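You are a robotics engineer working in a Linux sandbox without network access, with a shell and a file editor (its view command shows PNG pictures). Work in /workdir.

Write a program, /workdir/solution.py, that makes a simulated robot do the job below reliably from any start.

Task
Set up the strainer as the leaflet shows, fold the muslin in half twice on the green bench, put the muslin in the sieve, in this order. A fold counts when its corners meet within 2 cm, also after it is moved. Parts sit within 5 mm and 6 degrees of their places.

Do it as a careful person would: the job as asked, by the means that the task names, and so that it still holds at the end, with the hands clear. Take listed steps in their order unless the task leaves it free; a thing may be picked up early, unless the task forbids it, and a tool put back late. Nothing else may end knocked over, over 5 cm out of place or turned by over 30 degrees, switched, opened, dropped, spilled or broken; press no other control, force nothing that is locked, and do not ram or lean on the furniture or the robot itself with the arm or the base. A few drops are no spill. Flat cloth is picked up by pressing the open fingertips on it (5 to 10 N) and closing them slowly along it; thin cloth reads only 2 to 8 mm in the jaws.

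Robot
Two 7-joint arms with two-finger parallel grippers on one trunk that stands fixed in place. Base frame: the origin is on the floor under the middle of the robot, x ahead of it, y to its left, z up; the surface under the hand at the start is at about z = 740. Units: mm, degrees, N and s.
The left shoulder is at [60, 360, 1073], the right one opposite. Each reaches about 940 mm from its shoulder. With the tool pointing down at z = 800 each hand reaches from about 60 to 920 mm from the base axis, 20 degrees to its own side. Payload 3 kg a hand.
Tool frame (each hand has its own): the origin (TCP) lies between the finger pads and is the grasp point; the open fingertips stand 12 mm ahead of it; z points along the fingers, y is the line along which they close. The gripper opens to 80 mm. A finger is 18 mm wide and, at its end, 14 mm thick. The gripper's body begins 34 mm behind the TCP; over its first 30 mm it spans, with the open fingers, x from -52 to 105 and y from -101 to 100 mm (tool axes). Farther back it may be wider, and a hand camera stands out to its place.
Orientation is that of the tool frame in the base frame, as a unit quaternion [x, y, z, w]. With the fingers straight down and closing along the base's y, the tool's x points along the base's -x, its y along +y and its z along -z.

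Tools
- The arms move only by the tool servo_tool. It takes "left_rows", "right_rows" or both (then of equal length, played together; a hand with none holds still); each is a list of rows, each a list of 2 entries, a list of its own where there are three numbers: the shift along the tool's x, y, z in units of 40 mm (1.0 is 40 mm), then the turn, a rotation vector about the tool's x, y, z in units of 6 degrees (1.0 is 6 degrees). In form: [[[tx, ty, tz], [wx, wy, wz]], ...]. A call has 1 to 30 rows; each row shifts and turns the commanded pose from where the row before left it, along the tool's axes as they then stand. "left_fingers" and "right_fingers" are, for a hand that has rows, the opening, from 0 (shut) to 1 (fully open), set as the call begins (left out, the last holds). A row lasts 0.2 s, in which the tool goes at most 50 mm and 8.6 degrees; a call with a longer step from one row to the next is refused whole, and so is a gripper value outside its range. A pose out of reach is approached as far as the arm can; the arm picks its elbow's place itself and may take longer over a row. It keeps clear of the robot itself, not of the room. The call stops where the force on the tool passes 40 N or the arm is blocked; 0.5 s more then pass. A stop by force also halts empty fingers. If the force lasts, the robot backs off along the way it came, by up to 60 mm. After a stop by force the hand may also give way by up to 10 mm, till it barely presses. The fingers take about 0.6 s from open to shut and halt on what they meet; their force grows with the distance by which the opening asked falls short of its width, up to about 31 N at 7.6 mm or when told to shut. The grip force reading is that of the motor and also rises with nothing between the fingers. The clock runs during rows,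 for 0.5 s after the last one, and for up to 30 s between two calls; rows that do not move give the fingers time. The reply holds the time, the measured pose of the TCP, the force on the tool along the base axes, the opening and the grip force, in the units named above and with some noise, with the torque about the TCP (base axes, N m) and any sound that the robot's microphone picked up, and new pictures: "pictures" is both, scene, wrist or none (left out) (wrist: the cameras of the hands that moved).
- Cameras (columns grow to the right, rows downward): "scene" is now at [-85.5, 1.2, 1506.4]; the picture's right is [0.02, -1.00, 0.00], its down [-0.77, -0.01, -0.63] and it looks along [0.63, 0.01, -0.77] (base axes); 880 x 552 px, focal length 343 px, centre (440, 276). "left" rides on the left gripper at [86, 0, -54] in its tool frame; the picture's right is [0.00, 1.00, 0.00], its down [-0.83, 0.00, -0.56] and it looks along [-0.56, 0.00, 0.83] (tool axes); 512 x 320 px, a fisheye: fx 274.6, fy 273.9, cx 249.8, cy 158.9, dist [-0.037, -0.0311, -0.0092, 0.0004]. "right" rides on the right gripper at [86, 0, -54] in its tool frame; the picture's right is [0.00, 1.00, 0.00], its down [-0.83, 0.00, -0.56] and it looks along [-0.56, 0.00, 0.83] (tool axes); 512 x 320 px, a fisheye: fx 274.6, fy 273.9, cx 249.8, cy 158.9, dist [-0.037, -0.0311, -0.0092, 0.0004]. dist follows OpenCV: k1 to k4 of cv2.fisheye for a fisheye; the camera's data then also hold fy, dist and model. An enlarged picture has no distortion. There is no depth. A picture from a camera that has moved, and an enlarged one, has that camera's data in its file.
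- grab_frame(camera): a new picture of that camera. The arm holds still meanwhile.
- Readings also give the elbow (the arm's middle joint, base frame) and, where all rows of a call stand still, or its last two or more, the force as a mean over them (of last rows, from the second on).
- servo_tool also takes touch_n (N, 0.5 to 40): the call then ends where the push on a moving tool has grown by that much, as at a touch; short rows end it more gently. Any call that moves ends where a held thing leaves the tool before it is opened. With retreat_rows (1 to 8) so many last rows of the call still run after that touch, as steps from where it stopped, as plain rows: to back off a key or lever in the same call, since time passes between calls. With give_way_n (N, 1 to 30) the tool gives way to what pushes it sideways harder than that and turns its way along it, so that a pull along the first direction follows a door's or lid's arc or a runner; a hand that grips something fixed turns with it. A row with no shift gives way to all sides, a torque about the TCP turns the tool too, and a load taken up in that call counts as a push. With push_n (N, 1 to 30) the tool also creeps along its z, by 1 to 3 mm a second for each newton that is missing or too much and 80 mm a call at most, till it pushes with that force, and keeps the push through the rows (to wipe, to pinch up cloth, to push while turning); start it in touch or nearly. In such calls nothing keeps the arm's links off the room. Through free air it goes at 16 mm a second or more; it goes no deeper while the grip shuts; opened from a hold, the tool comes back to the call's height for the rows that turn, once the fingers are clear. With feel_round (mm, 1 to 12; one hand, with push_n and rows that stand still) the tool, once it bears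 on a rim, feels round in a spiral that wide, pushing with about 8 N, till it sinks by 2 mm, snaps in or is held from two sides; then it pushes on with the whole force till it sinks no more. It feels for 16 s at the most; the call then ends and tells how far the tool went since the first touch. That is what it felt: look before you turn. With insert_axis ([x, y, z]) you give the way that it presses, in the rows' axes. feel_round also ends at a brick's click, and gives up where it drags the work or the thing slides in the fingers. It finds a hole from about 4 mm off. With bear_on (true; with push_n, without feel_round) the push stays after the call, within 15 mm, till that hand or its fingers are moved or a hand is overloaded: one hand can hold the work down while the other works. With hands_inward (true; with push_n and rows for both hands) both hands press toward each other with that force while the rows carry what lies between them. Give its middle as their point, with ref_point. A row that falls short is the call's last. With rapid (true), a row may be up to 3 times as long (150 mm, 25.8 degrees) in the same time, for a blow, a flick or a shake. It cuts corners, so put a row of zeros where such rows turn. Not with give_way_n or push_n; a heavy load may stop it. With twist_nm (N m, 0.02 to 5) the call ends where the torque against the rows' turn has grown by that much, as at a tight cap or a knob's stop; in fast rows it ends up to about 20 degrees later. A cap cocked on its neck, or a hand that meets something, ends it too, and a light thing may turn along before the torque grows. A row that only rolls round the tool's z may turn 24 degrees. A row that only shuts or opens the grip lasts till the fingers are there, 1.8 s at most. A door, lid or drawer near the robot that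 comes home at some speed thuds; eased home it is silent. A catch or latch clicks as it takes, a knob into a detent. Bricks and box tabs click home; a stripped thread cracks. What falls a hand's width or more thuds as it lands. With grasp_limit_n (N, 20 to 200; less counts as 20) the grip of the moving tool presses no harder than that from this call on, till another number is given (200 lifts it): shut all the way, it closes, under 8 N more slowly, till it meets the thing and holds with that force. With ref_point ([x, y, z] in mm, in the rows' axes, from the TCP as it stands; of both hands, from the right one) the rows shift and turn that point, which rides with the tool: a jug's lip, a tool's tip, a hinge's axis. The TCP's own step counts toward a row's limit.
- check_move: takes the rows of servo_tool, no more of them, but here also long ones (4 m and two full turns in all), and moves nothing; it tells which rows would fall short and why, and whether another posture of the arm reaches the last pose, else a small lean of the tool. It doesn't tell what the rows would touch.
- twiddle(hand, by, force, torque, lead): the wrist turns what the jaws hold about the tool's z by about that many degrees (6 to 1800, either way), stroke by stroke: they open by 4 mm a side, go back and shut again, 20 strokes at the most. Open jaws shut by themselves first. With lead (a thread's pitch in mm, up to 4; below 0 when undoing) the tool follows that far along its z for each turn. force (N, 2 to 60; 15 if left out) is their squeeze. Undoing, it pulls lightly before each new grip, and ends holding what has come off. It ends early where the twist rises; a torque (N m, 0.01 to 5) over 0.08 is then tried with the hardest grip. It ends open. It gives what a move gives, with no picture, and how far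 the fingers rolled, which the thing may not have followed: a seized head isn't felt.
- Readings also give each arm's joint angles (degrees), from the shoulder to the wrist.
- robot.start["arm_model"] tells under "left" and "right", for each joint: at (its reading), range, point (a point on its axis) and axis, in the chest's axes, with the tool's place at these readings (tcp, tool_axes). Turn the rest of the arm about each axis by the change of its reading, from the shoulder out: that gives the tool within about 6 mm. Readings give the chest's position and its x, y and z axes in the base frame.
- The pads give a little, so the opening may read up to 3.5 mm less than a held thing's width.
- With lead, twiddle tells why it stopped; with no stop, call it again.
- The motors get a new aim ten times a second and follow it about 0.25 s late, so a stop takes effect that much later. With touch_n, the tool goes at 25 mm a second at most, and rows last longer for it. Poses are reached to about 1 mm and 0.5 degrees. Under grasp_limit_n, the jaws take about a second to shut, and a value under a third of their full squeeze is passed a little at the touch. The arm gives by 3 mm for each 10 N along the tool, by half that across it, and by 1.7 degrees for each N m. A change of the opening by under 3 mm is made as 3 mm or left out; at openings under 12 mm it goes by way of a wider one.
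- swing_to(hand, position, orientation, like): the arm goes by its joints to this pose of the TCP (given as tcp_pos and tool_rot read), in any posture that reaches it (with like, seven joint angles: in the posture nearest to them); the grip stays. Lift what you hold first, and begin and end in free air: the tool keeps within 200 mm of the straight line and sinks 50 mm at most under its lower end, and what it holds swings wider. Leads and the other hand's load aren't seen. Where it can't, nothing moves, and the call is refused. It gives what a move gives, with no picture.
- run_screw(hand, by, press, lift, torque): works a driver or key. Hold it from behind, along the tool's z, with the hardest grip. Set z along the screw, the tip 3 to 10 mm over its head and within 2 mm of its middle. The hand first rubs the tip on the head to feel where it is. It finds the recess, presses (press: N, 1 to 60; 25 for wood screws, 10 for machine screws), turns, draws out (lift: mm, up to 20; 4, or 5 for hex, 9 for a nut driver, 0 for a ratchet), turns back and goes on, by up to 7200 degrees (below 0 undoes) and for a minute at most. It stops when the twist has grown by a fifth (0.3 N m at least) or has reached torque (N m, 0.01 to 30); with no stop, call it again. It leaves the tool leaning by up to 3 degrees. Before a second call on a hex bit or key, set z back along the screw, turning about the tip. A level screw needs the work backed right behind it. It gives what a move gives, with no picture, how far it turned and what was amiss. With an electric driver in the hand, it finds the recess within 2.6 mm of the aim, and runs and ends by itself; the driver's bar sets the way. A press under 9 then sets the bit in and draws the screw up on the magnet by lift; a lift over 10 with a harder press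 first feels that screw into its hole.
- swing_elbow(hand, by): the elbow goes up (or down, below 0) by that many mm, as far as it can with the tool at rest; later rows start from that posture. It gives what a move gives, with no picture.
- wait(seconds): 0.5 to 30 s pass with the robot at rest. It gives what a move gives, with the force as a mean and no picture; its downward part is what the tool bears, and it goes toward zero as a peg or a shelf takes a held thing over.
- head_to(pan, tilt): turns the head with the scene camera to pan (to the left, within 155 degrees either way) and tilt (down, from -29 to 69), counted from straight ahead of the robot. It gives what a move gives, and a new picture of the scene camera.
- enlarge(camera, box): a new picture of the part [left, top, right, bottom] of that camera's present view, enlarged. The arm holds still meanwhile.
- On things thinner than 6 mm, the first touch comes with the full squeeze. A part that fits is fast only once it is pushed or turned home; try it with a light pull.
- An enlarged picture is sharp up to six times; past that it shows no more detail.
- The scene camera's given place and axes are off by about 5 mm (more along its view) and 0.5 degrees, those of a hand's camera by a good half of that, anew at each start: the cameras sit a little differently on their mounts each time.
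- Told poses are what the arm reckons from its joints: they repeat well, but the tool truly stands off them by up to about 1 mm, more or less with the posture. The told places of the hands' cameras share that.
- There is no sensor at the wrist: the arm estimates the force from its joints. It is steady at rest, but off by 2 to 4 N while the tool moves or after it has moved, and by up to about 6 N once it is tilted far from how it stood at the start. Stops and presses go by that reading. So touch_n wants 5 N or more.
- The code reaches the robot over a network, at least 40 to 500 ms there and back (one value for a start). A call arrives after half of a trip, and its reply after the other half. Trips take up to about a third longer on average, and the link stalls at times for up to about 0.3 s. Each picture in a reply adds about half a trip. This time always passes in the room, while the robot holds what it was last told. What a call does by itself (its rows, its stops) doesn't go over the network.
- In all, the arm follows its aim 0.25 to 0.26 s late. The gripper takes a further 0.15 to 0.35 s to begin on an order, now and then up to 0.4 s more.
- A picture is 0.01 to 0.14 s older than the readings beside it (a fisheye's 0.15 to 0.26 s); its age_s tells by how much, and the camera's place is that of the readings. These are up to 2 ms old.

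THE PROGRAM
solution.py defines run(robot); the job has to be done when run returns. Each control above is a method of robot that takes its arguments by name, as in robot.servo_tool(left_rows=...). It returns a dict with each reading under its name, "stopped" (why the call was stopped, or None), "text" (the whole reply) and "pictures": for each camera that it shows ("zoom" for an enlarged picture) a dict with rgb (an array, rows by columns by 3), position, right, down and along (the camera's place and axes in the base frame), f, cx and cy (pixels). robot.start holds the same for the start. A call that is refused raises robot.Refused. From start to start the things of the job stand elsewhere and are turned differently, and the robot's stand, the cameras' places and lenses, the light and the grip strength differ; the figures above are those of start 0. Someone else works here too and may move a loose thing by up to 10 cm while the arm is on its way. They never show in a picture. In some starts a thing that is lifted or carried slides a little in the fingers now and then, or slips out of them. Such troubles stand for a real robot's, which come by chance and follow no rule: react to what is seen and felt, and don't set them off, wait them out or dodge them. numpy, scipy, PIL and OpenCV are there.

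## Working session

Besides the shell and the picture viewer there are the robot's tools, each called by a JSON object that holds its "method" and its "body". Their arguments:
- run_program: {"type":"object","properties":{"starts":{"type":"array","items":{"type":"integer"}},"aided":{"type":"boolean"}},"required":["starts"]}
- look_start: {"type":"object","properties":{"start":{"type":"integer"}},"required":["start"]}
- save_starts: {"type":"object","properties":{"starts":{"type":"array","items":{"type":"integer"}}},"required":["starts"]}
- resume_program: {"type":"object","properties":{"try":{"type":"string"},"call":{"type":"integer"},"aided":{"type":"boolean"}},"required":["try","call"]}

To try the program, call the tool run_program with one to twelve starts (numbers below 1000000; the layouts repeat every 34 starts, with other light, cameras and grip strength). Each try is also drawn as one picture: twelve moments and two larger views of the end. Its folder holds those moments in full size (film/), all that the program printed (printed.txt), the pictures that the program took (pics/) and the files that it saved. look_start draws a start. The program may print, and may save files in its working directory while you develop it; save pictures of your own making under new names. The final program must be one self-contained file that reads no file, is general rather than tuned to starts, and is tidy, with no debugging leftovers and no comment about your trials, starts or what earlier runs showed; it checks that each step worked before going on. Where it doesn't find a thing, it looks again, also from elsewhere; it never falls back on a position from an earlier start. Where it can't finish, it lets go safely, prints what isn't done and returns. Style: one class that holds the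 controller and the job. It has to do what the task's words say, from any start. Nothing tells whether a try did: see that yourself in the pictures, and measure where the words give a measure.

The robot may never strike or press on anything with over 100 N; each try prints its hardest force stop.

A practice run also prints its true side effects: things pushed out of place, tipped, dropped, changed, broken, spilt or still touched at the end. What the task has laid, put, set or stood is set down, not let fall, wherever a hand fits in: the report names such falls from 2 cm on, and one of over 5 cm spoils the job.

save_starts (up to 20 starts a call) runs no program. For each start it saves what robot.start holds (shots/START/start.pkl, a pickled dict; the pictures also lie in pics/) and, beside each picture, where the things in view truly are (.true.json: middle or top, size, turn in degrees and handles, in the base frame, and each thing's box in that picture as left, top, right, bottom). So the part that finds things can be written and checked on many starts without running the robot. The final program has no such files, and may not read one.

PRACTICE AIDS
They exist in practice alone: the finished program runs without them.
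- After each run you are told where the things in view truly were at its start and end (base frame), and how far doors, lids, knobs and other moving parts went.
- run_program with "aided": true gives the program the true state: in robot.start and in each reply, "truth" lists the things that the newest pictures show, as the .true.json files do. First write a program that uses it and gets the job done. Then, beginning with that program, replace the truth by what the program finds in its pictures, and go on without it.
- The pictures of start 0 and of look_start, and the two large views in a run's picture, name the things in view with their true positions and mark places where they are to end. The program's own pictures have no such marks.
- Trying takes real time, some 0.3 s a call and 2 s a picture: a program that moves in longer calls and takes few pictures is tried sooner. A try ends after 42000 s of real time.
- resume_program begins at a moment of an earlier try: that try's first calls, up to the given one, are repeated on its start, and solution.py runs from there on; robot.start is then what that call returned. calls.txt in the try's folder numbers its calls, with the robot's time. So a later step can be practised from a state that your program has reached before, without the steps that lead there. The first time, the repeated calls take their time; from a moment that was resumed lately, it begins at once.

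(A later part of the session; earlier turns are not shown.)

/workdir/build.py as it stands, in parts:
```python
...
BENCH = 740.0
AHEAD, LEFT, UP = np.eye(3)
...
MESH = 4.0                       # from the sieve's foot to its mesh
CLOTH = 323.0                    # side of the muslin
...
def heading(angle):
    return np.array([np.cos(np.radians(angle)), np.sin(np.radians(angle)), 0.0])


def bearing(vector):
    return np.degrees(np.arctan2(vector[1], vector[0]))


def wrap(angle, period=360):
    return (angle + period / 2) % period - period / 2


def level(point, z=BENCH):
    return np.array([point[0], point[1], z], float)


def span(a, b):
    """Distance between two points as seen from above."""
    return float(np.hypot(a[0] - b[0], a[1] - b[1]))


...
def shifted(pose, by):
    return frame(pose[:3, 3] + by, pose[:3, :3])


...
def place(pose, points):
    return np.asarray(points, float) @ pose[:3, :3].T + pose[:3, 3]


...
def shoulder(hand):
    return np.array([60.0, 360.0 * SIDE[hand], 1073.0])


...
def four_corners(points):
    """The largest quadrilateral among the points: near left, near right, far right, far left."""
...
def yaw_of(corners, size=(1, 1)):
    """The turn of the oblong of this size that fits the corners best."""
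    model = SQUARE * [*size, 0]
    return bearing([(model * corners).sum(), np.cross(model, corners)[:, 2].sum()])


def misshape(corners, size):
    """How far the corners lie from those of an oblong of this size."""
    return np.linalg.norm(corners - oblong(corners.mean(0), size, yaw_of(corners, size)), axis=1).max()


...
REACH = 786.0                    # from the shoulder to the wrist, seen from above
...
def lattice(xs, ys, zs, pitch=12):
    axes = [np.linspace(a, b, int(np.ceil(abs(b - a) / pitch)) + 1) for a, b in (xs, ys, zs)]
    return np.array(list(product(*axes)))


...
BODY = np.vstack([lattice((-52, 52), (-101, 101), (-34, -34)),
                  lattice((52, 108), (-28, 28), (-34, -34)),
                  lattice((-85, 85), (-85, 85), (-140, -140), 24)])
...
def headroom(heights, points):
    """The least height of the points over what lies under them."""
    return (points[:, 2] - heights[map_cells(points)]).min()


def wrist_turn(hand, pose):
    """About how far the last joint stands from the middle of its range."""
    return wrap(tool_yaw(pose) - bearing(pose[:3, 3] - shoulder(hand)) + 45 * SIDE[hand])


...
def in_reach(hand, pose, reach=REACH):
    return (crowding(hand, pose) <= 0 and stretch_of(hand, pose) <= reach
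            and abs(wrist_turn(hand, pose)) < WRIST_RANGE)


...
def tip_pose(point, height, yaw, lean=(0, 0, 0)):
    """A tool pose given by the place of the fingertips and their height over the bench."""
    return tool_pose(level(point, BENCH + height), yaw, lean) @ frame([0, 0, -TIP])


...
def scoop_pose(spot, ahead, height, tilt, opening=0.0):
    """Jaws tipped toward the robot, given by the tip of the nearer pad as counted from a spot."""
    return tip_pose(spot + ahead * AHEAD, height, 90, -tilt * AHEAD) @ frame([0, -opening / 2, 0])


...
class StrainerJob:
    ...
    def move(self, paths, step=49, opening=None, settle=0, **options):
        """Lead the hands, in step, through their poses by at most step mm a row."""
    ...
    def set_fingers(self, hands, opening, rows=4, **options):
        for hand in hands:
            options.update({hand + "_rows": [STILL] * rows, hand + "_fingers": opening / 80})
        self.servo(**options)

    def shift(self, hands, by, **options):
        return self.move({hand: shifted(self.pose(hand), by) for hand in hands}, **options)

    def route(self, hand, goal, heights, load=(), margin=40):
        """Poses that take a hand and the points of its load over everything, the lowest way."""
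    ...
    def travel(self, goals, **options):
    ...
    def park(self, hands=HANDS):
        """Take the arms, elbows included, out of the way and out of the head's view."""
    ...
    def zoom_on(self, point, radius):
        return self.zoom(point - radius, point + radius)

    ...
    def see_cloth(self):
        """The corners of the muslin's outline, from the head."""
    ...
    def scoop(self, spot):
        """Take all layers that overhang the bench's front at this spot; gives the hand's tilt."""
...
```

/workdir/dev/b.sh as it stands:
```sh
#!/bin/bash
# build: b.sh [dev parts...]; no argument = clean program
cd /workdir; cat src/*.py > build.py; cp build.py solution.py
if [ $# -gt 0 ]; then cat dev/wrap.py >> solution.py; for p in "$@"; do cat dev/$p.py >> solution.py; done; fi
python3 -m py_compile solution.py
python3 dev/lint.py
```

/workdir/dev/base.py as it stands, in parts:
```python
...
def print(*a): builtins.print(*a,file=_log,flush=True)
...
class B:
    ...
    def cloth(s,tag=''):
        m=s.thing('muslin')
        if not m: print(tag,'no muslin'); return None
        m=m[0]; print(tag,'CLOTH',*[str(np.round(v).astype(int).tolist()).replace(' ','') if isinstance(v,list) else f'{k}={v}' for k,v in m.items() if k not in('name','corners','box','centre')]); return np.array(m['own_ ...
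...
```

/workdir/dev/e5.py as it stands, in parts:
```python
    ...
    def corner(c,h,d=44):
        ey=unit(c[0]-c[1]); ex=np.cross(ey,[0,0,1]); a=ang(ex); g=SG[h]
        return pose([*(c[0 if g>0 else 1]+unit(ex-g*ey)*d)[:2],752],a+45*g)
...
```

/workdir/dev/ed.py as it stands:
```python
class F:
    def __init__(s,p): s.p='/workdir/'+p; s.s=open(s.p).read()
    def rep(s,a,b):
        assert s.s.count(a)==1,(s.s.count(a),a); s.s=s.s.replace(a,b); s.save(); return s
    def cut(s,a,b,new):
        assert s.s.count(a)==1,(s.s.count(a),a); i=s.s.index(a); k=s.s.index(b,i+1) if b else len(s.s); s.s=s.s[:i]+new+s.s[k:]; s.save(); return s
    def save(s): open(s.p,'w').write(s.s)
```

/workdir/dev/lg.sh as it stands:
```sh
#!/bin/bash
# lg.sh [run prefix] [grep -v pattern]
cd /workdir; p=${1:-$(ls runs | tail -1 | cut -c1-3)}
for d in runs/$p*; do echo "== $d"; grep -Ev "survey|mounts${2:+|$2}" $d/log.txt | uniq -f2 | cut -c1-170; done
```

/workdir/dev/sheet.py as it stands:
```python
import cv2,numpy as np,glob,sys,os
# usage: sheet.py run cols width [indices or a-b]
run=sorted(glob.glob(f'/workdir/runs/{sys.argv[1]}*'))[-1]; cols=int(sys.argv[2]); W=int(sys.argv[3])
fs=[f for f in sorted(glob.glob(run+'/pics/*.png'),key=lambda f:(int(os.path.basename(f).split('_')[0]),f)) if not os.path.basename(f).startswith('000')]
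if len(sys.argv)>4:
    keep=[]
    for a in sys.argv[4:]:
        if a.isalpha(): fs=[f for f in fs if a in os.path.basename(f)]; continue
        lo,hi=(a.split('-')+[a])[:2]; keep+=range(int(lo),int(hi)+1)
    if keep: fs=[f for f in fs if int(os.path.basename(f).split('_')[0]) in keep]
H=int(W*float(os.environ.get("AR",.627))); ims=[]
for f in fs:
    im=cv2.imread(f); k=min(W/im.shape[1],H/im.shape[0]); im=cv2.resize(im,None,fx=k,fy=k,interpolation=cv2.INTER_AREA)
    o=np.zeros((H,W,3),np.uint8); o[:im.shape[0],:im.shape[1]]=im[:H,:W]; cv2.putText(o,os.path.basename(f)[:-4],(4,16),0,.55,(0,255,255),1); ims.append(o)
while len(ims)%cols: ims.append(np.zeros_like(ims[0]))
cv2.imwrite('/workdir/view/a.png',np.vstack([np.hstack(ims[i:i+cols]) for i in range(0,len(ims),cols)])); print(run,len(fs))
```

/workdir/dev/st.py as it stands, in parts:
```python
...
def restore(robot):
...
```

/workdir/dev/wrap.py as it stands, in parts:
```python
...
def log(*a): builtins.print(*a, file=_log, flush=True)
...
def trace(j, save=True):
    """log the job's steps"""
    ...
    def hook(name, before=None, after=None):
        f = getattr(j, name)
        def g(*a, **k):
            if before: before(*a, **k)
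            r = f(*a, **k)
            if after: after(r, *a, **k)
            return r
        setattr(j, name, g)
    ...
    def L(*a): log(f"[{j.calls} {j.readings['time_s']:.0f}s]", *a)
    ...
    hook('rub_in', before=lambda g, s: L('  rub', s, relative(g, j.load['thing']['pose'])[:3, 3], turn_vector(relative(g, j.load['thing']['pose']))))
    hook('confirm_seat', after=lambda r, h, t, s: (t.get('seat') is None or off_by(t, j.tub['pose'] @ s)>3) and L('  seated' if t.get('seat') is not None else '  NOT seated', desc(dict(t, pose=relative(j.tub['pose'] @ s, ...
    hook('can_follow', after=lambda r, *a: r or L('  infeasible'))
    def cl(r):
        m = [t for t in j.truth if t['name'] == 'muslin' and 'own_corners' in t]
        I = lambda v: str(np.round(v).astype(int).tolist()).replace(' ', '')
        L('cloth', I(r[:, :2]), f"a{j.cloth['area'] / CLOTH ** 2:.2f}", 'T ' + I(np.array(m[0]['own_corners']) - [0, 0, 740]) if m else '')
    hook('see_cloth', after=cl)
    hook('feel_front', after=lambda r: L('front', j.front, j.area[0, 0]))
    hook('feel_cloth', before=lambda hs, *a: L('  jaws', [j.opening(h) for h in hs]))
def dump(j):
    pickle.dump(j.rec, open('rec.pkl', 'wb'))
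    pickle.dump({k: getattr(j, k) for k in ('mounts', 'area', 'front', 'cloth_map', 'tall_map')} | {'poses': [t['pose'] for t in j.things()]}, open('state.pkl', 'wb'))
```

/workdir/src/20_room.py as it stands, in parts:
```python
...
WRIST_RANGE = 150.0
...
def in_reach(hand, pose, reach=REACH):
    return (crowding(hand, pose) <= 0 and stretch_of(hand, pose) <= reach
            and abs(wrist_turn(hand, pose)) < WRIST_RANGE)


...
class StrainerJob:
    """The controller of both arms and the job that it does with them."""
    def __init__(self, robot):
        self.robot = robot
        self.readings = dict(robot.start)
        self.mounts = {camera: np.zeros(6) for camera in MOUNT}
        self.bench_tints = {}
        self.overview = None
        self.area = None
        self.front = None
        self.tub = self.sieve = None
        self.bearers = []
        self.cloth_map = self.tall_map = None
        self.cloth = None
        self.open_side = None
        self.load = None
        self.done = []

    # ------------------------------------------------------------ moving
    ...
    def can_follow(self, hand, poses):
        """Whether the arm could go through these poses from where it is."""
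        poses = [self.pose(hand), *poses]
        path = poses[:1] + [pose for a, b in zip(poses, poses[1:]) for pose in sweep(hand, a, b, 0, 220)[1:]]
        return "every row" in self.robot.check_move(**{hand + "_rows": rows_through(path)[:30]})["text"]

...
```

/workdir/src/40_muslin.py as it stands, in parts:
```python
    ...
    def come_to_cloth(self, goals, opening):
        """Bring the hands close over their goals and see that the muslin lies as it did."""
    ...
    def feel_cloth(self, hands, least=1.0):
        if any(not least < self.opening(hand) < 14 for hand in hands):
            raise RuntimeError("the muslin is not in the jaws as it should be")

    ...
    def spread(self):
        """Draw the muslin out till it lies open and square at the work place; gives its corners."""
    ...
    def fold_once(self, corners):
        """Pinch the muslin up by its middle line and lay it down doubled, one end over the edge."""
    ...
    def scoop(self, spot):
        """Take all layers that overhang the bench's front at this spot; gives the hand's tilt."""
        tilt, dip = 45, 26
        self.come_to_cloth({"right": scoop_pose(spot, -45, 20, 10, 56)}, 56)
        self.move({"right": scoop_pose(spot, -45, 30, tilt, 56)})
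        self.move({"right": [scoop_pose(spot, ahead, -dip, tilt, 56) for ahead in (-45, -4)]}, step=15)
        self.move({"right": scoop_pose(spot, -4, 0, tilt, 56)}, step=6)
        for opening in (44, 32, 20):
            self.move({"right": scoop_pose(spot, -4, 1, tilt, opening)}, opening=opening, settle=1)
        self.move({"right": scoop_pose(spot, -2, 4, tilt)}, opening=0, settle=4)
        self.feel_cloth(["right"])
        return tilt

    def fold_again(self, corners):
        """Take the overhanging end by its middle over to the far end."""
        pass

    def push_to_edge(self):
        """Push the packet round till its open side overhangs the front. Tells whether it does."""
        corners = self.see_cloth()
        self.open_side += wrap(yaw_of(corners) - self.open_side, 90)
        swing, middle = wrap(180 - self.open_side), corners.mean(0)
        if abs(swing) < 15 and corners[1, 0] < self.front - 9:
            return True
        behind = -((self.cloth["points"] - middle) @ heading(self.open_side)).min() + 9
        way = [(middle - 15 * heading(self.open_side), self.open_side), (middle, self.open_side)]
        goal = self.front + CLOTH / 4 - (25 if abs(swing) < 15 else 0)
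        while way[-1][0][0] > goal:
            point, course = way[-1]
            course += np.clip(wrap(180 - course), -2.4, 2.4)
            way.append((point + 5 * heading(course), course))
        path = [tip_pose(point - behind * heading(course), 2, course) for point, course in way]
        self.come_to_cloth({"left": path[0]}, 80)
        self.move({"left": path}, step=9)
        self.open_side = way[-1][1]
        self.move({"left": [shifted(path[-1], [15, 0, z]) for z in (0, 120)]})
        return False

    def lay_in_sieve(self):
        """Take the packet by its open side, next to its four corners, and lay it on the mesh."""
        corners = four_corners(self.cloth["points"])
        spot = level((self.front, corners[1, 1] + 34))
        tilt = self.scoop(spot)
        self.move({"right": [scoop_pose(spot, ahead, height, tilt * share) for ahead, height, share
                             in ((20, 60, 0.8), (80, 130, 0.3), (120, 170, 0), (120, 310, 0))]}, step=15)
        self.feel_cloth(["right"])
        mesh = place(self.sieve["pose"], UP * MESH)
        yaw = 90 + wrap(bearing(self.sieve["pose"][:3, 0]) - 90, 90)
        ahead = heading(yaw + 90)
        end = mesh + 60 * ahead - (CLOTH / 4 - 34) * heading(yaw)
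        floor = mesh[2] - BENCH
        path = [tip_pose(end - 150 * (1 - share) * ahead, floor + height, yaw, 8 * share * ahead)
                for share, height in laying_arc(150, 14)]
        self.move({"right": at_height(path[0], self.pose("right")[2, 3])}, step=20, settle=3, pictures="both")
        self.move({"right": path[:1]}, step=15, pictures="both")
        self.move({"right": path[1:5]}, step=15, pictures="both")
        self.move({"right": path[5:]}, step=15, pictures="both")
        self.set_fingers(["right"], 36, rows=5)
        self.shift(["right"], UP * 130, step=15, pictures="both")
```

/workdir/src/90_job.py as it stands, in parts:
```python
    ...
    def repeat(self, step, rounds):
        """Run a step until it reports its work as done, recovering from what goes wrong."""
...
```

View /workdir/view/a.png

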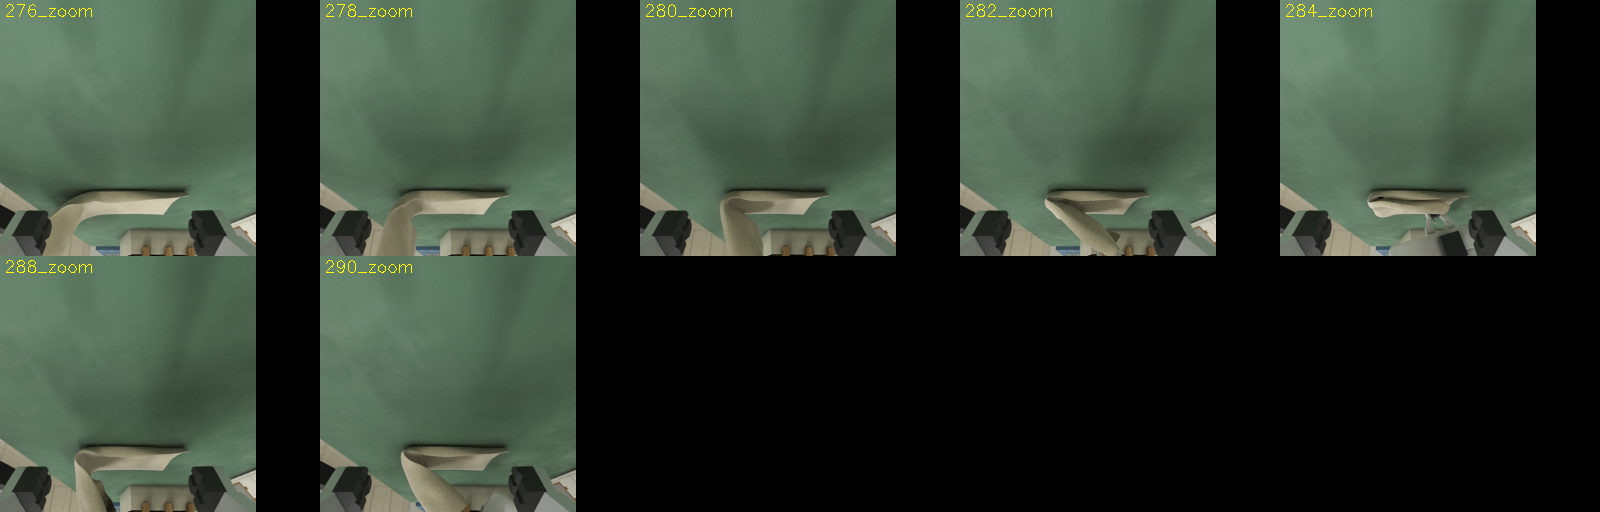

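```bash
cd /workdir && cat > dev/r6.py <<'E'
def run(robot):
    j=restore(robot)
    try:
        c=j.see_cloth(); spot=level((j.front,c[1,1]+GY)); run=c[2,0]-j.front-(j.front-c[1,0])-18.5
        j.travel({'left':tip_pose((j.front+170,250),110,-90,48*LEFT)},opening=80)
        tilt=j.scoop(spot)
        def pic(): j.robot.grab_frame(camera='left')
        P=lambda a,h,t: scoop_pose(spot,a*run,h,t)
        for w in PATH: j.move({'right':[P(*x) for x in w]},step=15); pic()
        j.set_fingers(['right'],40,rows=5); j.shift(['right'],UP*130,step=25); j.see_cloth()
    except Exception: log(*[l for l in traceback.format_exc().splitlines() if "^" not in l][-3:])
    finally: dump(j)
GY=62
PATH=[[(.03,20,25),(.09,40,5)],[(.2,60,-10)],[(.36,70,-15)],[(.55,70,-15)],[(.75,58,-15)],[(.92,34,-15)],[(1,12,-15)]]
E
dev/b.sh st r6
```

```text
(no output)
```

{"method": "resume_program", "body": {"try": "041_start115", "call": 222, "aided": true}}

```text
start 115: the program ran to its end; ended at 432 s after 34 calls; force stops 0; side effects: none; picture: runs/047_start115/film.png
truly, at the start (base frame, mm): straining tub middle [679.0, -366.0, 777.0], turned -99.0 degrees; wooden bearer middle [538.0, 133.0, 759.0], turned 180.0 degrees; wooden bearer middle [407.0, -35.0, 759.0], turned -86.0 degrees; wooden bearer middle [477.0, -306.0, 759.0], turned 80.0 degrees; sieve middle [671.0, 309.0, 758.0], turned -18.0 degrees; muslin middle [617.0, -47.0, 750.0], its own corners [[467.0, 48.0, 741.0], [524.0, -187.0, 741.0], [734.0, -144.0, 741.0], [709.0, 102.0, 741.0]], 57% lying open; green bench top [720.0, -50.0, 740.0], turned -90.0 degrees; sieve top [671.0, 309.0, 744.0], turned -18.0 degrees
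truly, at the end (base frame, mm): straining tub middle [678.0, -366.0, 777.0], turned -99.0 degrees; wooden bearer middle [678.0, -366.0, 814.0], turned -99.0 degrees; wooden bearer middle [752.0, -378.0, 814.0], turned -99.0 degrees; wooden bearer middle [604.0, -353.0, 814.0], turned 81.0 degrees; sieve middle [678.0, -366.0, 841.0], turned -9.0 degrees; muslin middle [571.0, 40.0, 745.0], its own corners [[640.0, -29.0, 744.0], [639.0, -34.0, 743.0], [656.0, -39.0, 742.0], [652.0, -32.0, 741.0]], 28% lying open; green bench top [720.0, -50.0, 740.0], turned -90.0 degrees; sieve top [678.0, -366.0, 827.0], turned -99.0 degrees
```

```bash
cd /workdir && dev/lg.sh; sed -i 's/im=cv2.imread(f); k/im=cv2.imread(f); im=im[::-1,::-1].copy() if os.environ.get("FLIP") and "left" in f else im; k/' dev/sheet.py; FLIP=1 python3 dev/sheet.py "" 3 400 267-320
```

```text
== runs/047_start115
[3 382s] cloth [[352,120],[338,-36],[652,-40],[668,122]] a0.49 T [[334,-31,-9],[339,-37,-5],[656,-39,3],[652,-31,1]]
[14 406s]   jaws [2.2]
[34 431s] cloth [[504,120],[500,-40],[652,-40],[668,120]] a0.25 T [[640,-29,4],[639,-34,3],[656,-39,2],[652,-32,1]]
/workdir/runs/047_start115 9
```

View /workdir/view/a.png

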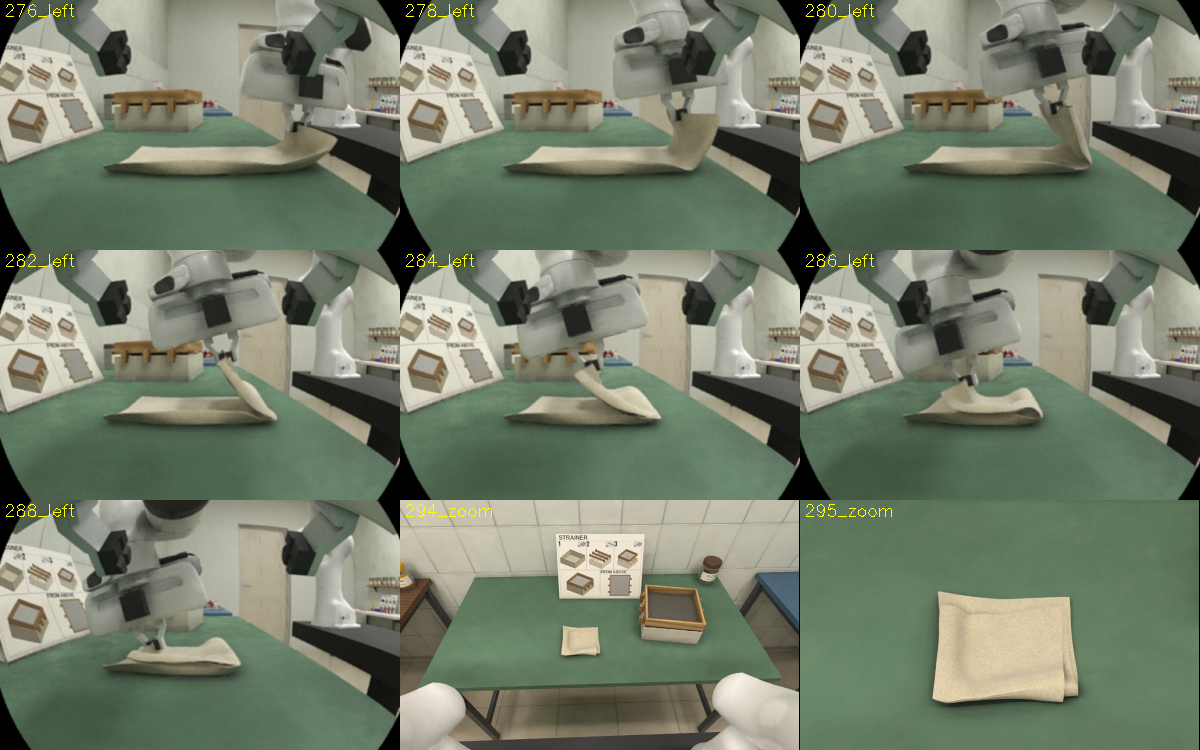

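```bash
cd /workdir && python3 - <<'E'
exec(open('/workdir/dev/ed.py').read())
f=F('src/40_muslin.py')
f.cut('    def fold_again','    def push_to_edge','''    def fold_again(self, corners):
        """Take the overhanging end over to the far end, so low that its curl keeps the corners up."""
        spot = level((self.front, corners[1, 1] + 70))
        skew = np.clip(0.2 * (corners[[1, 2], 0].sum() - corners[[0, 3], 0].sum()), -8, 8)
        way = corners[2] - (self.front - corners[1, 0] + 3) * AHEAD + 70 * heading(90 + skew) - spot
        tilt = self.scoop(spot)
        flip = [(0.03, 20, -0.55 * tilt), (0.09, 40, -5), (0.2, 60, 10), (0.36, 70, 15), (0.55, 70, 15),
                (0.75, 58, 15), (0.92, 34, 15), (1, 12, 15)]
        self.move({"right": [tip_pose(spot + share * way, height, 90 + share * skew, lean * AHEAD)
                             for share, height, lean in flip]}, step=15)
        self.set_fingers(["right"], 40, rows=5)
        self.shift(["right"], UP * 130, step=25)
        self.open_side = -90.0

''')
E
dev/b.sh st r5
```

```text
(no output)
```

{"method": "resume_program", "body": {"try": "041_start115", "call": 222, "aided": true}}

```text
start 115: the program ran to its end; ended at 510 s after 60 calls; force stops 0; side effects: none; picture: runs/048_start115/film.png
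truly, at the start (base frame, mm): straining tub middle [679.0, -366.0, 777.0], turned -99.0 degrees; wooden bearer middle [538.0, 133.0, 759.0], turned 180.0 degrees; wooden bearer middle [407.0, -35.0, 759.0], turned -86.0 degrees; wooden bearer middle [477.0, -306.0, 759.0], turned 80.0 degrees; sieve middle [671.0, 309.0, 758.0], turned -18.0 degrees; muslin middle [617.0, -47.0, 750.0], its own corners [[467.0, 48.0, 741.0], [524.0, -187.0, 741.0], [734.0, -144.0, 741.0], [709.0, 102.0, 741.0]], 57% lying open; green bench top [720.0, -50.0, 740.0], turned -90.0 degrees; sieve top [671.0, 309.0, 744.0], turned -18.0 degrees
truly, at the end (base frame, mm): straining tub middle [678.0, -366.0, 777.0], turned -99.0 degrees; wooden bearer middle [678.0, -366.0, 814.0], turned -99.0 degrees; wooden bearer middle [752.0, -378.0, 814.0], turned -99.0 degrees; wooden bearer middle [604.0, -353.0, 814.0], turned 81.0 degrees; sieve middle [678.0, -366.0, 841.0], turned -9.0 degrees; muslin middle [434.0, -55.0, 745.0], its own corners [[365.0, -134.0, 744.0], [366.0, -136.0, 743.0], [363.0, -139.0, 742.0], [370.0, -134.0, 741.0]], 27% lying open; green bench top [720.0, -50.0, 740.0], turned -90.0 degrees; sieve top [678.0, -366.0, 827.0], turned -99.0 degrees; leaflet middle [959.0, -62.0, 873.0], turned -92.0 degrees
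```

```bash
cd /workdir && dev/lg.sh; ls runs/048*/pics | grep png | tr '\n' ' '
```

```text
== runs/048_start115
[3 382s] cloth [[352,120],[338,-36],[652,-40],[668,122]] a0.49 T [[334,-31,-9],[339,-37,-5],[656,-39,3],[652,-31,1]]
[13 401s]   jaws [2.2]
[19 417s] cloth [[524,120],[500,-32],[652,-42],[678,118]] a0.24 T [[653,-38,4],[654,-39,3],[656,-42,2],[653,-34,1]]
[28 442s] cloth [[365,13],[384,-140],[550,-131],[542,22]] a0.26 T [[386,-135,4],[386,-137,3],[383,-140,2],[390,-135,1]]
[37 464s] cloth [[348,14],[364,-138],[530,-131],[522,22]] a0.26 T [[366,-134,4],[366,-136,3],[363,-139,2],[370,-134,1]]
[45 481s] cloth [[346,14],[364,-138],[530,-131],[519,24]] a0.26 T [[366,-134,4],[366,-136,3],[363,-139,2],[370,-134,1]]
[60 510s]   jaws [0.0]
  File "solution.py", line 1144, in feel_cloth     raise RuntimeError("the muslin is not in the jaws as it should be") RuntimeError: the muslin is not in the jaws as it s
259_zoom.png 260_scene.png 261_zoom.png 262_zoom.png 265_right.png 278_zoom.png 279_zoom.png 282_left.png 288_zoom.png 289_zoom.png 292_left.png 298_zoom.png 299_zoom.png 302_left.png 307_zoom.png 308_zoom.png 311_left.png 316_right.png 
```

```bash
cd /workdir && python3 dev/sheet.py "" 2 520 279 289 299 316
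```

```text
/workdir/runs/048_start115 4
```

View /workdir/view/a.png

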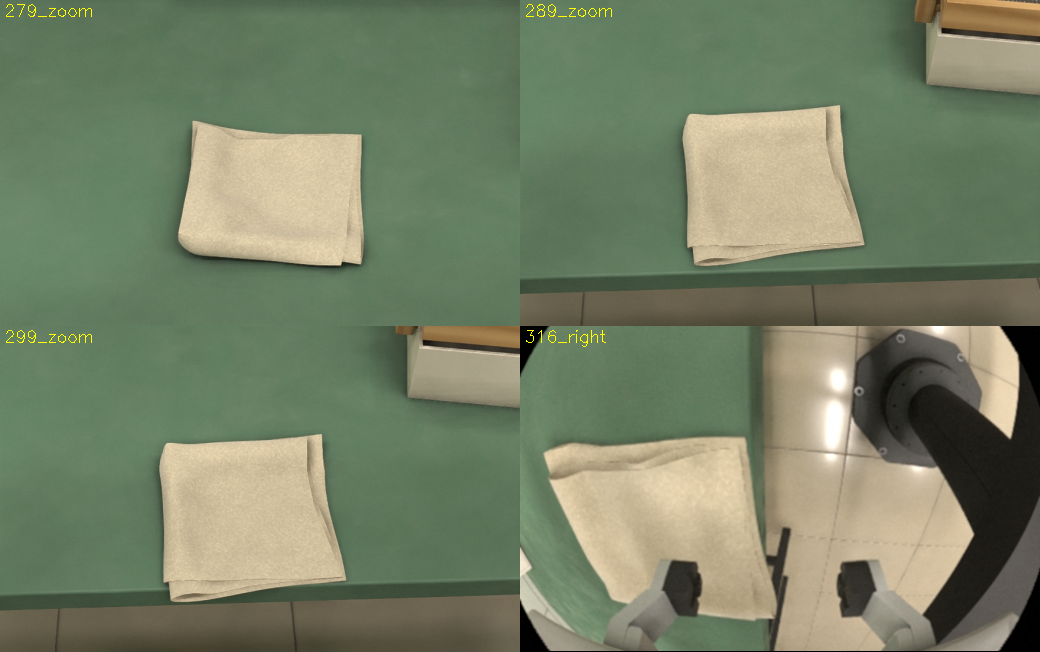

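```bash
cd /workdir && python3 - <<'E'
exec(open('/workdir/dev/ed.py').read())
f=F('src/40_muslin.py')
f.cut('    def push_to_edge','    def lay_in','''    def push_round(self, middle, stop):
        """Push the packet from behind with the fingers' flanks, curving toward the robot, till x is stop."""
        course = self.open_side
        behind = 5 - ((self.cloth["points"] - middle) @ heading(course)).min()
        path = [tip_pose(middle - (behind + 18) * heading(course), 2, course)]
        while path[-1][0, 3] > stop + 2.5:
            path.append(tip_pose(middle - (CLOTH / 4) * heading(course), 2, course))
            course += np.clip(wrap(177 - course), -2.5, 2.5)
            middle = middle + 5 * heading(course)
        self.come_to_cloth({"left": path[0]}, 80)
        self.move({"left": path[1::2] + path[-1:]}, step=13)
        self.open_side = course
        self.move({"left": [shifted(path[-1], [15, 0, z]) for z in (0, 120)]})

    def push_to_edge(self):
        """Bring the packet's open side over the bench's front; gives the place of its four corners."""
        stop = self.front + CLOTH / 2 - 27
        for attempt in range(5):
            corners = self.see_cloth()
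            self.open_side += wrap(yaw_of(corners) - self.open_side, 90)
            short = corners[1, 0] - (self.front - 20)
            if abs(wrap(180 - self.open_side)) < 20:
                if short < 8:
                    return corners[1]
                if attempt and short < 30:
                    stop -= short
            self.push_round(corners.mean(0), stop)
        raise RuntimeError("the folded muslin does not come to the bench's edge")

''')
f.rep('def lay_in_sieve(self):','def lay_in_sieve(self, corner):').rep('''        corners = four_corners(self.cloth["points"])
''','').rep('corners[1, 1] + 34','corner[1] + 34')
E
cat > dev/r5.py <<'E'
def run(robot):
    j=restore(robot)
    try:
        j.open_side=-90
        j.lay_in_sieve(j.push_to_edge()); j.park(); j.zoom_on(j.sieve['pose'][:3,3],160)
    except Exception: log(*[l for l in traceback.format_exc().splitlines() if "^" not in l][-3:])
    finally: dump(j)
E
dev/b.sh st r5; sed -n '236,243p' runs/048*/calls.txt; head -3 runs/048*/calls.txt
```

```text
236 407.2 s servo_tool
237 409.5 s servo_tool
238 411.4 s servo_tool
239 417.0 s servo_tool
240 417.1 s enlarge
241 417.6 s enlarge
242 423.2 s servo_tool
243 424.6 s servo_tool
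1 3.6 s servo_tool
2 3.7 s grab_frame
3 4.0 s enlarge
```

{"method": "resume_program", "body": {"try": "048_start115", "call": 241, "aided": true}}

```text
start 115: the program ran to its end; ended at 488 s after 31 calls; force stops 0; side effects: none; picture: runs/049_start115/film.png
truly, at the start (base frame, mm): straining tub middle [679.0, -366.0, 777.0], turned -99.0 degrees; wooden bearer middle [538.0, 133.0, 759.0], turned 180.0 degrees; wooden bearer middle [407.0, -35.0, 759.0], turned -86.0 degrees; wooden bearer middle [477.0, -306.0, 759.0], turned 80.0 degrees; sieve middle [671.0, 309.0, 758.0], turned -18.0 degrees; muslin middle [617.0, -47.0, 750.0], its own corners [[467.0, 48.0, 741.0], [524.0, -187.0, 741.0], [734.0, -144.0, 741.0], [709.0, 102.0, 741.0]], 57% lying open; green bench top [720.0, -50.0, 740.0], turned -90.0 degrees; sieve top [671.0, 309.0, 744.0], turned -18.0 degrees
truly, at the end (base frame, mm): straining tub middle [678.0, -366.0, 777.0], turned -99.0 degrees; wooden bearer middle [678.0, -366.0, 814.0], turned -99.0 degrees; wooden bearer middle [752.0, -378.0, 814.0], turned -99.0 degrees; wooden bearer middle [604.0, -353.0, 814.0], turned 81.0 degrees; sieve middle [678.0, -366.0, 841.0], turned -9.0 degrees; muslin middle [646.0, -379.0, 833.0], its own corners [[570.0, -435.0, 829.0], [572.0, -438.0, 830.0], [569.0, -443.0, 828.0], [572.0, -438.0, 828.0]], 27% lying open; green bench top [720.0, -50.0, 740.0], turned -90.0 degrees; sieve top [678.0, -366.0, 827.0], turned -99.0 degrees
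```

```bash
cd /workdir && dev/lg.sh; ls runs/049*/pics | grep png | tr '\n' ' '
```

```text
== runs/049_start115
[3 418s] cloth [[524,120],[500,-32],[652,-42],[678,118]] a0.24 T [[653,-38,4],[654,-39,3],[656,-42,2],[653,-34,1]]
[11 439s] cloth [[338,36],[324,-115],[484,-136],[512,14]] a0.26 T [[332,-115,-6],[333,-116,-9],[331,-119,-11],[338,-116,-8]]
[21 458s]   jaws [4.3]
[22 464s]   jaws [3.1]
280_zoom.png 281_scene.png 282_zoom.png 283_zoom.png 286_left.png 290_zoom.png 291_zoom.png 295_right.png 304_right.png 304_scene.png 305_right.png 305_scene.png 306_right.png 306_scene.png 307_right.png 307_scene.png 309_right.png 309_scene.png 312_zoom.png 
```

```bash
cd /workdir && rm runs/049*/pics/*scene.png; python3 dev/sheet.py "" 3 420 291 304-312
```

```text
/workdir/runs/049_start115 7
```

View /workdir/view/a.png

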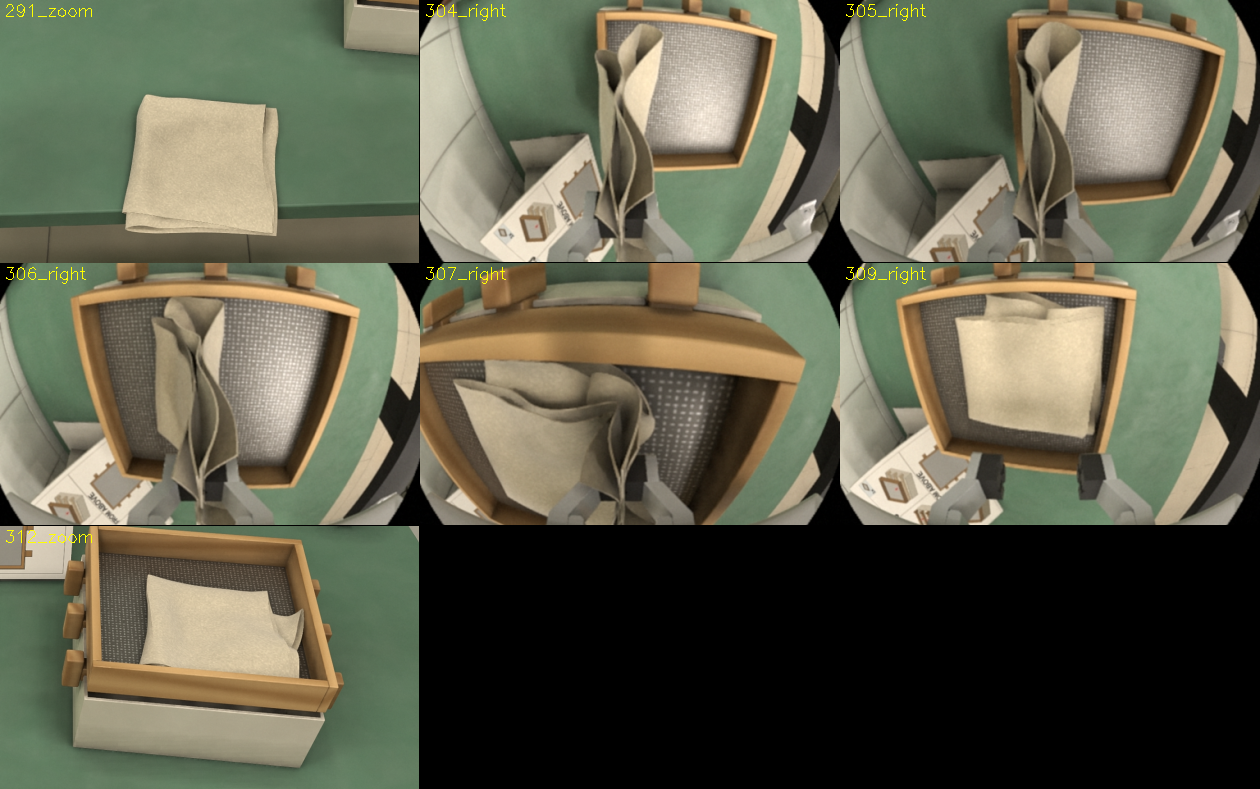

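```bash
cd /workdir && python3 - <<'E'
exec(open('/workdir/dev/ed.py').read())
f=F('src/40_muslin.py')
f.cut('    def lay_in_sieve',None,'''    def way_into_sieve(self):
        """Poses that draw the hanging packet in over a wall of the sieve, so that it trails."""
        mesh = place(self.sieve["pose"], UP * MESH)
        heights = self.heights(10, self.sieve)
        ways = []
        for yaw, side in product(bearing(self.sieve["pose"][:3, 0]) + np.arange(0, 360, 90), (90, -90)):
            course = heading(yaw + side)
            way = [tip_pose(mesh + ahead * course - 38 * heading(yaw), mesh[2] - BENCH + height, yaw, lean * course)
                   for ahead, height, lean in ((-160, 155, 0), (-90, 145, 0), (-50, 125, 4), (-15, 90, 8),
                                               (10, 50, 8), (27, 22, 8), (46, 14, 8))]
            if all(in_reach("right", pose, REACH + 10) for pose in way):
                cramped = min(headroom(heights, place(pose, BODY)) for pose in way) < 0
                ways.append((1000 * cramped + span(way[0][:3, 3], (self.front, 0))
                             + abs(wrist_turn("right", way[0])) / 2, way))
        if not ways:
            raise RuntimeError("the sieve is out of reach")
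        return min(ways, key=lambda way: way[0])[1]

    def lay_in_sieve(self, corner):
        """Take the packet by its open side, next to its four corners, and lay it on the mesh."""
        way = self.way_into_sieve()
        spot = level((self.front, corner[1] + 34))
        tilt = self.scoop(spot)
        self.move({"right": [scoop_pose(spot, ahead, height, tilt * share) for ahead, height, share
                             in ((15, 40, 0.3), (60, 110, 0), (100, 170, 0), (100, 245, 0))]}, step=15)
        self.feel_cloth(["right"])
        self.move({"right": self.route("right", way[0], self.heights(0), lattice((-100, 20), (0, 0), (150, 150)), 10)},
                  step=25, settle=2, pictures="wrist")
        self.move({"right": way[1:3]}, step=15, pictures="wrist")
        self.move({"right": way[3:5]}, step=15, pictures="wrist")
        self.move({"right": way[5:]}, step=15, pictures="wrist")
        self.set_fingers(["right"], 36, rows=5)
        self.shift(["right"], UP * 130, step=15, pictures="wrist")
''')
E
cat > dev/r5.py <<'E'
def run(robot):
    j=restore(robot)
    try:
        j.open_side=180
        j.lay_in_sieve(j.push_to_edge()); j.park(); j.zoom_on(j.sieve['pose'][:3,3],160)
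    except Exception: log(*[l for l in traceback.format_exc().splitlines() if "^" not in l][-3:])
    finally: dump(j)
E
dev/b.sh st r5
```

```text
(no output)
```

{"method": "resume_program", "body": {"try": "049_start115", "call": 252, "aided": true}}

```text
start 115: the program ran to its end; ended at 490 s after 24 calls; force stops 0; side effects: none; picture: runs/050_start115/film.png
truly, at the start (base frame, mm): straining tub middle [679.0, -366.0, 777.0], turned -99.0 degrees; wooden bearer middle [538.0, 133.0, 759.0], turned 180.0 degrees; wooden bearer middle [407.0, -35.0, 759.0], turned -86.0 degrees; wooden bearer middle [477.0, -306.0, 759.0], turned 80.0 degrees; sieve middle [671.0, 309.0, 758.0], turned -18.0 degrees; muslin middle [617.0, -47.0, 750.0], its own corners [[467.0, 48.0, 741.0], [524.0, -187.0, 741.0], [734.0, -144.0, 741.0], [709.0, 102.0, 741.0]], 57% lying open; green bench top [720.0, -50.0, 740.0], turned -90.0 degrees; sieve top [671.0, 309.0, 744.0], turned -18.0 degrees
truly, at the end (base frame, mm): straining tub middle [678.0, -366.0, 777.0], turned -99.0 degrees; wooden bearer middle [678.0, -366.0, 814.0], turned -99.0 degrees; wooden bearer middle [752.0, -378.0, 814.0], turned -99.0 degrees; wooden bearer middle [604.0, -353.0, 814.0], turned 81.0 degrees; sieve middle [678.0, -366.0, 841.0], turned -9.0 degrees; muslin middle [672.0, -370.0, 831.0], its own corners [[591.0, -443.0, 828.0], [592.0, -441.0, 829.0], [590.0, -441.0, 829.0], [594.0, -432.0, 830.0]], 27% lying open; green bench top [720.0, -50.0, 740.0], turned -90.0 degrees; sieve top [678.0, -366.0, 827.0], turned -99.0 degrees
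```

```bash
cd /workdir && dev/lg.sh; python3 dev/sheet.py "" 3 420 301-330
```

```text
== runs/050_start115
[4 441s] cloth [[338,36],[324,-115],[484,-136],[512,14]] a0.26 T [[332,-115,-6],[333,-116,-9],[331,-119,-11],[338,-116,-8]]
[14 461s]   jaws [4.1]
[15 466s]   jaws [3.1]
/workdir/runs/050_start115 7
```

View /workdir/view/a.png

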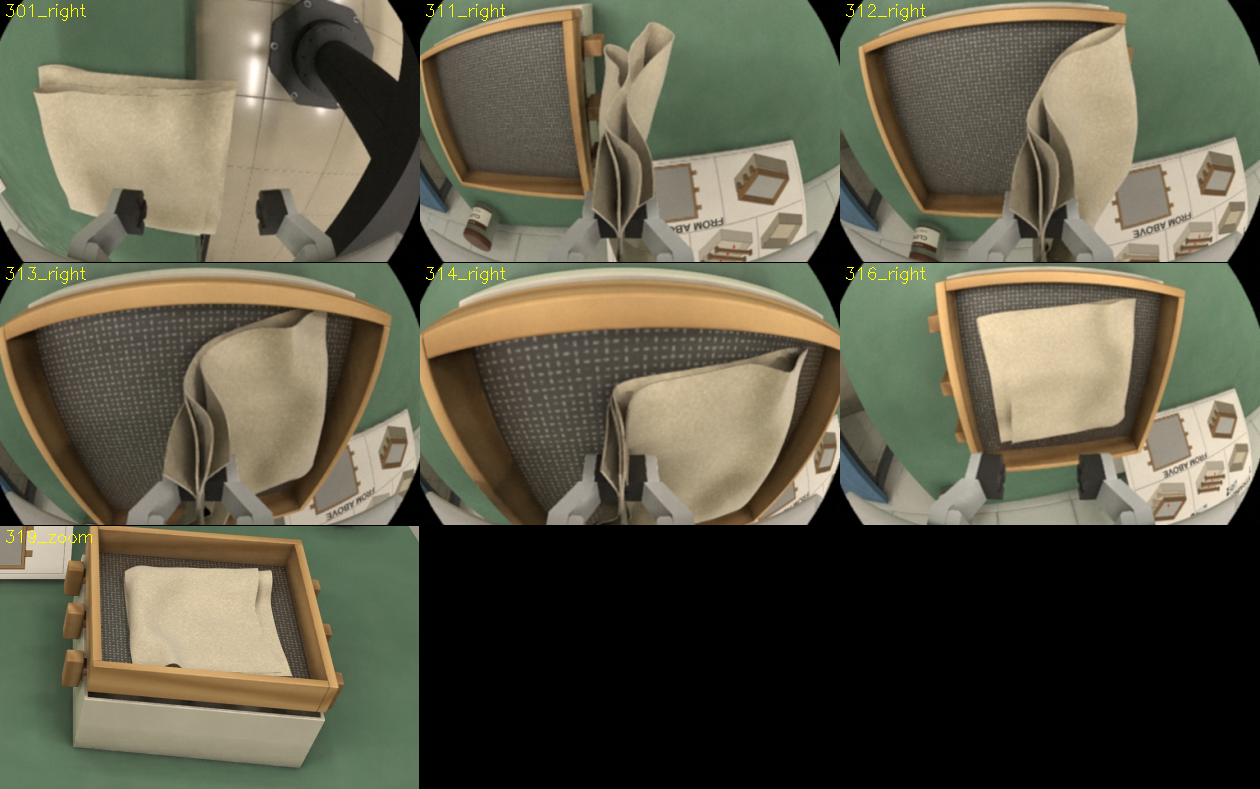

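```bash
cd /workdir && python3 - <<'E'
exec(open('/workdir/dev/ed.py').read())
f=F('src/40_muslin.py')
f.cut('                  step=25, settle=2, pictures="wrist")',None,'''                  step=25, settle=2)
        self.move({"right": way[1:]}, step=15)
        self.set_fingers(["right"], 36, rows=5)
        self.shift(["right"], UP * 130, step=15)

    def muslin_step(self):
        """Make the next move with the muslin. Tells whether it then lies in the sieve."""
        corners = self.see_cloth()
        if self.folds == 2 and misshape(corners, (CLOTH / 2, CLOTH / 2)) < 25:
            self.lay_in_sieve(self.push_to_edge())
            return True
        if self.folds == 1 and misshape(corners, (CLOTH, CLOTH / 2)) < 20:
            self.fold_again(corners)
            self.folds = 2
        else:
            self.folds = 0
            self.fold_once(self.spread())
            self.folds = 1
        return False
''')
f.rep('''        tilt, dip = 45, 26
        self.come_to_cloth({"right": scoop_pose(spot, -45, 20, 10, 56)}, 56)
        self.move({"right": scoop_pose(spot, -45, 30, tilt, 56)})
        self.move({"right": [scoop_pose(spot, ahead, -dip, tilt, 56) for ahead in (-45, -4)]}, step=15)
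''','''        above = scoop_pose(spot, -40, 20, 10, 56)
        self.come_to_cloth({"right": above}, 56)
        for tilt, dip in ((45, 26), (38, 23), (31, 20), (24, 18)):
            way = [scoop_pose(spot, *step, tilt, 56) for step in ((-40, 25), (-40, -dip), (-4, -dip))]
            if self.can_follow("right", way):
                break
        else:
            raise RuntimeError("there is no room for the hand before the bench")
        self.move({"right": way}, step=18)
''')
f=F('src/20_room.py')
f.rep('''        self.open_side = None
''','''        self.folds = 0
        self.open_side = None
''').rep('        self.done = []\n','')
f.rep('''            and abs(wrist_turn(hand, pose)) < WRIST_RANGE)''','''            and span(place(pose, [0, 0, -200]), shoulder(hand) * [1, -1, 1]) > 235
            and abs(wrist_turn(hand, pose)) < WRIST_RANGE)''')
f=F('src/90_job.py')
f.s+='''
    def run(self):
        stages = [("find the things", self.get_bearings, 3),
                  ("set up the strainer", self.build_step, 24),
                  ("find the bench's edge", self.feel_front, 2),
                  ("fold the muslin and lay it in the sieve", self.muslin_step, 6)]
        try:
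            while stages:
                self.repeat(*stages[0][1:])
                stages.pop(0)
            self.park()
        except (RuntimeError, self.robot.Refused) as error:
            print(f"Stopped: {error}. Not done: {'; '.join(stage[0] for stage in stages)}.")


def run(robot):
    StrainerJob(robot).run()
'''; f.save()
F('dev/wrap.py').rep("    hook('feel_front'","    hook('scoop', after=lambda r, s: r < 45 and L('  tilt', r))\n    hook('feel_front'")
open('/workdir/dev/full.py','w').write('''def run(robot):
    j=StrainerJob(robot); trace(j)
    try:
        j.run(); j.zoom_on(j.sieve['pose'][:3,3],170); j.L('END')
    except Exception: log(*[l for l in traceback.format_exc().splitlines() if "^" not in l][-3:])
    finally: dump(j)
''')
E
dev/b.sh full
```

```text
(no output)
```

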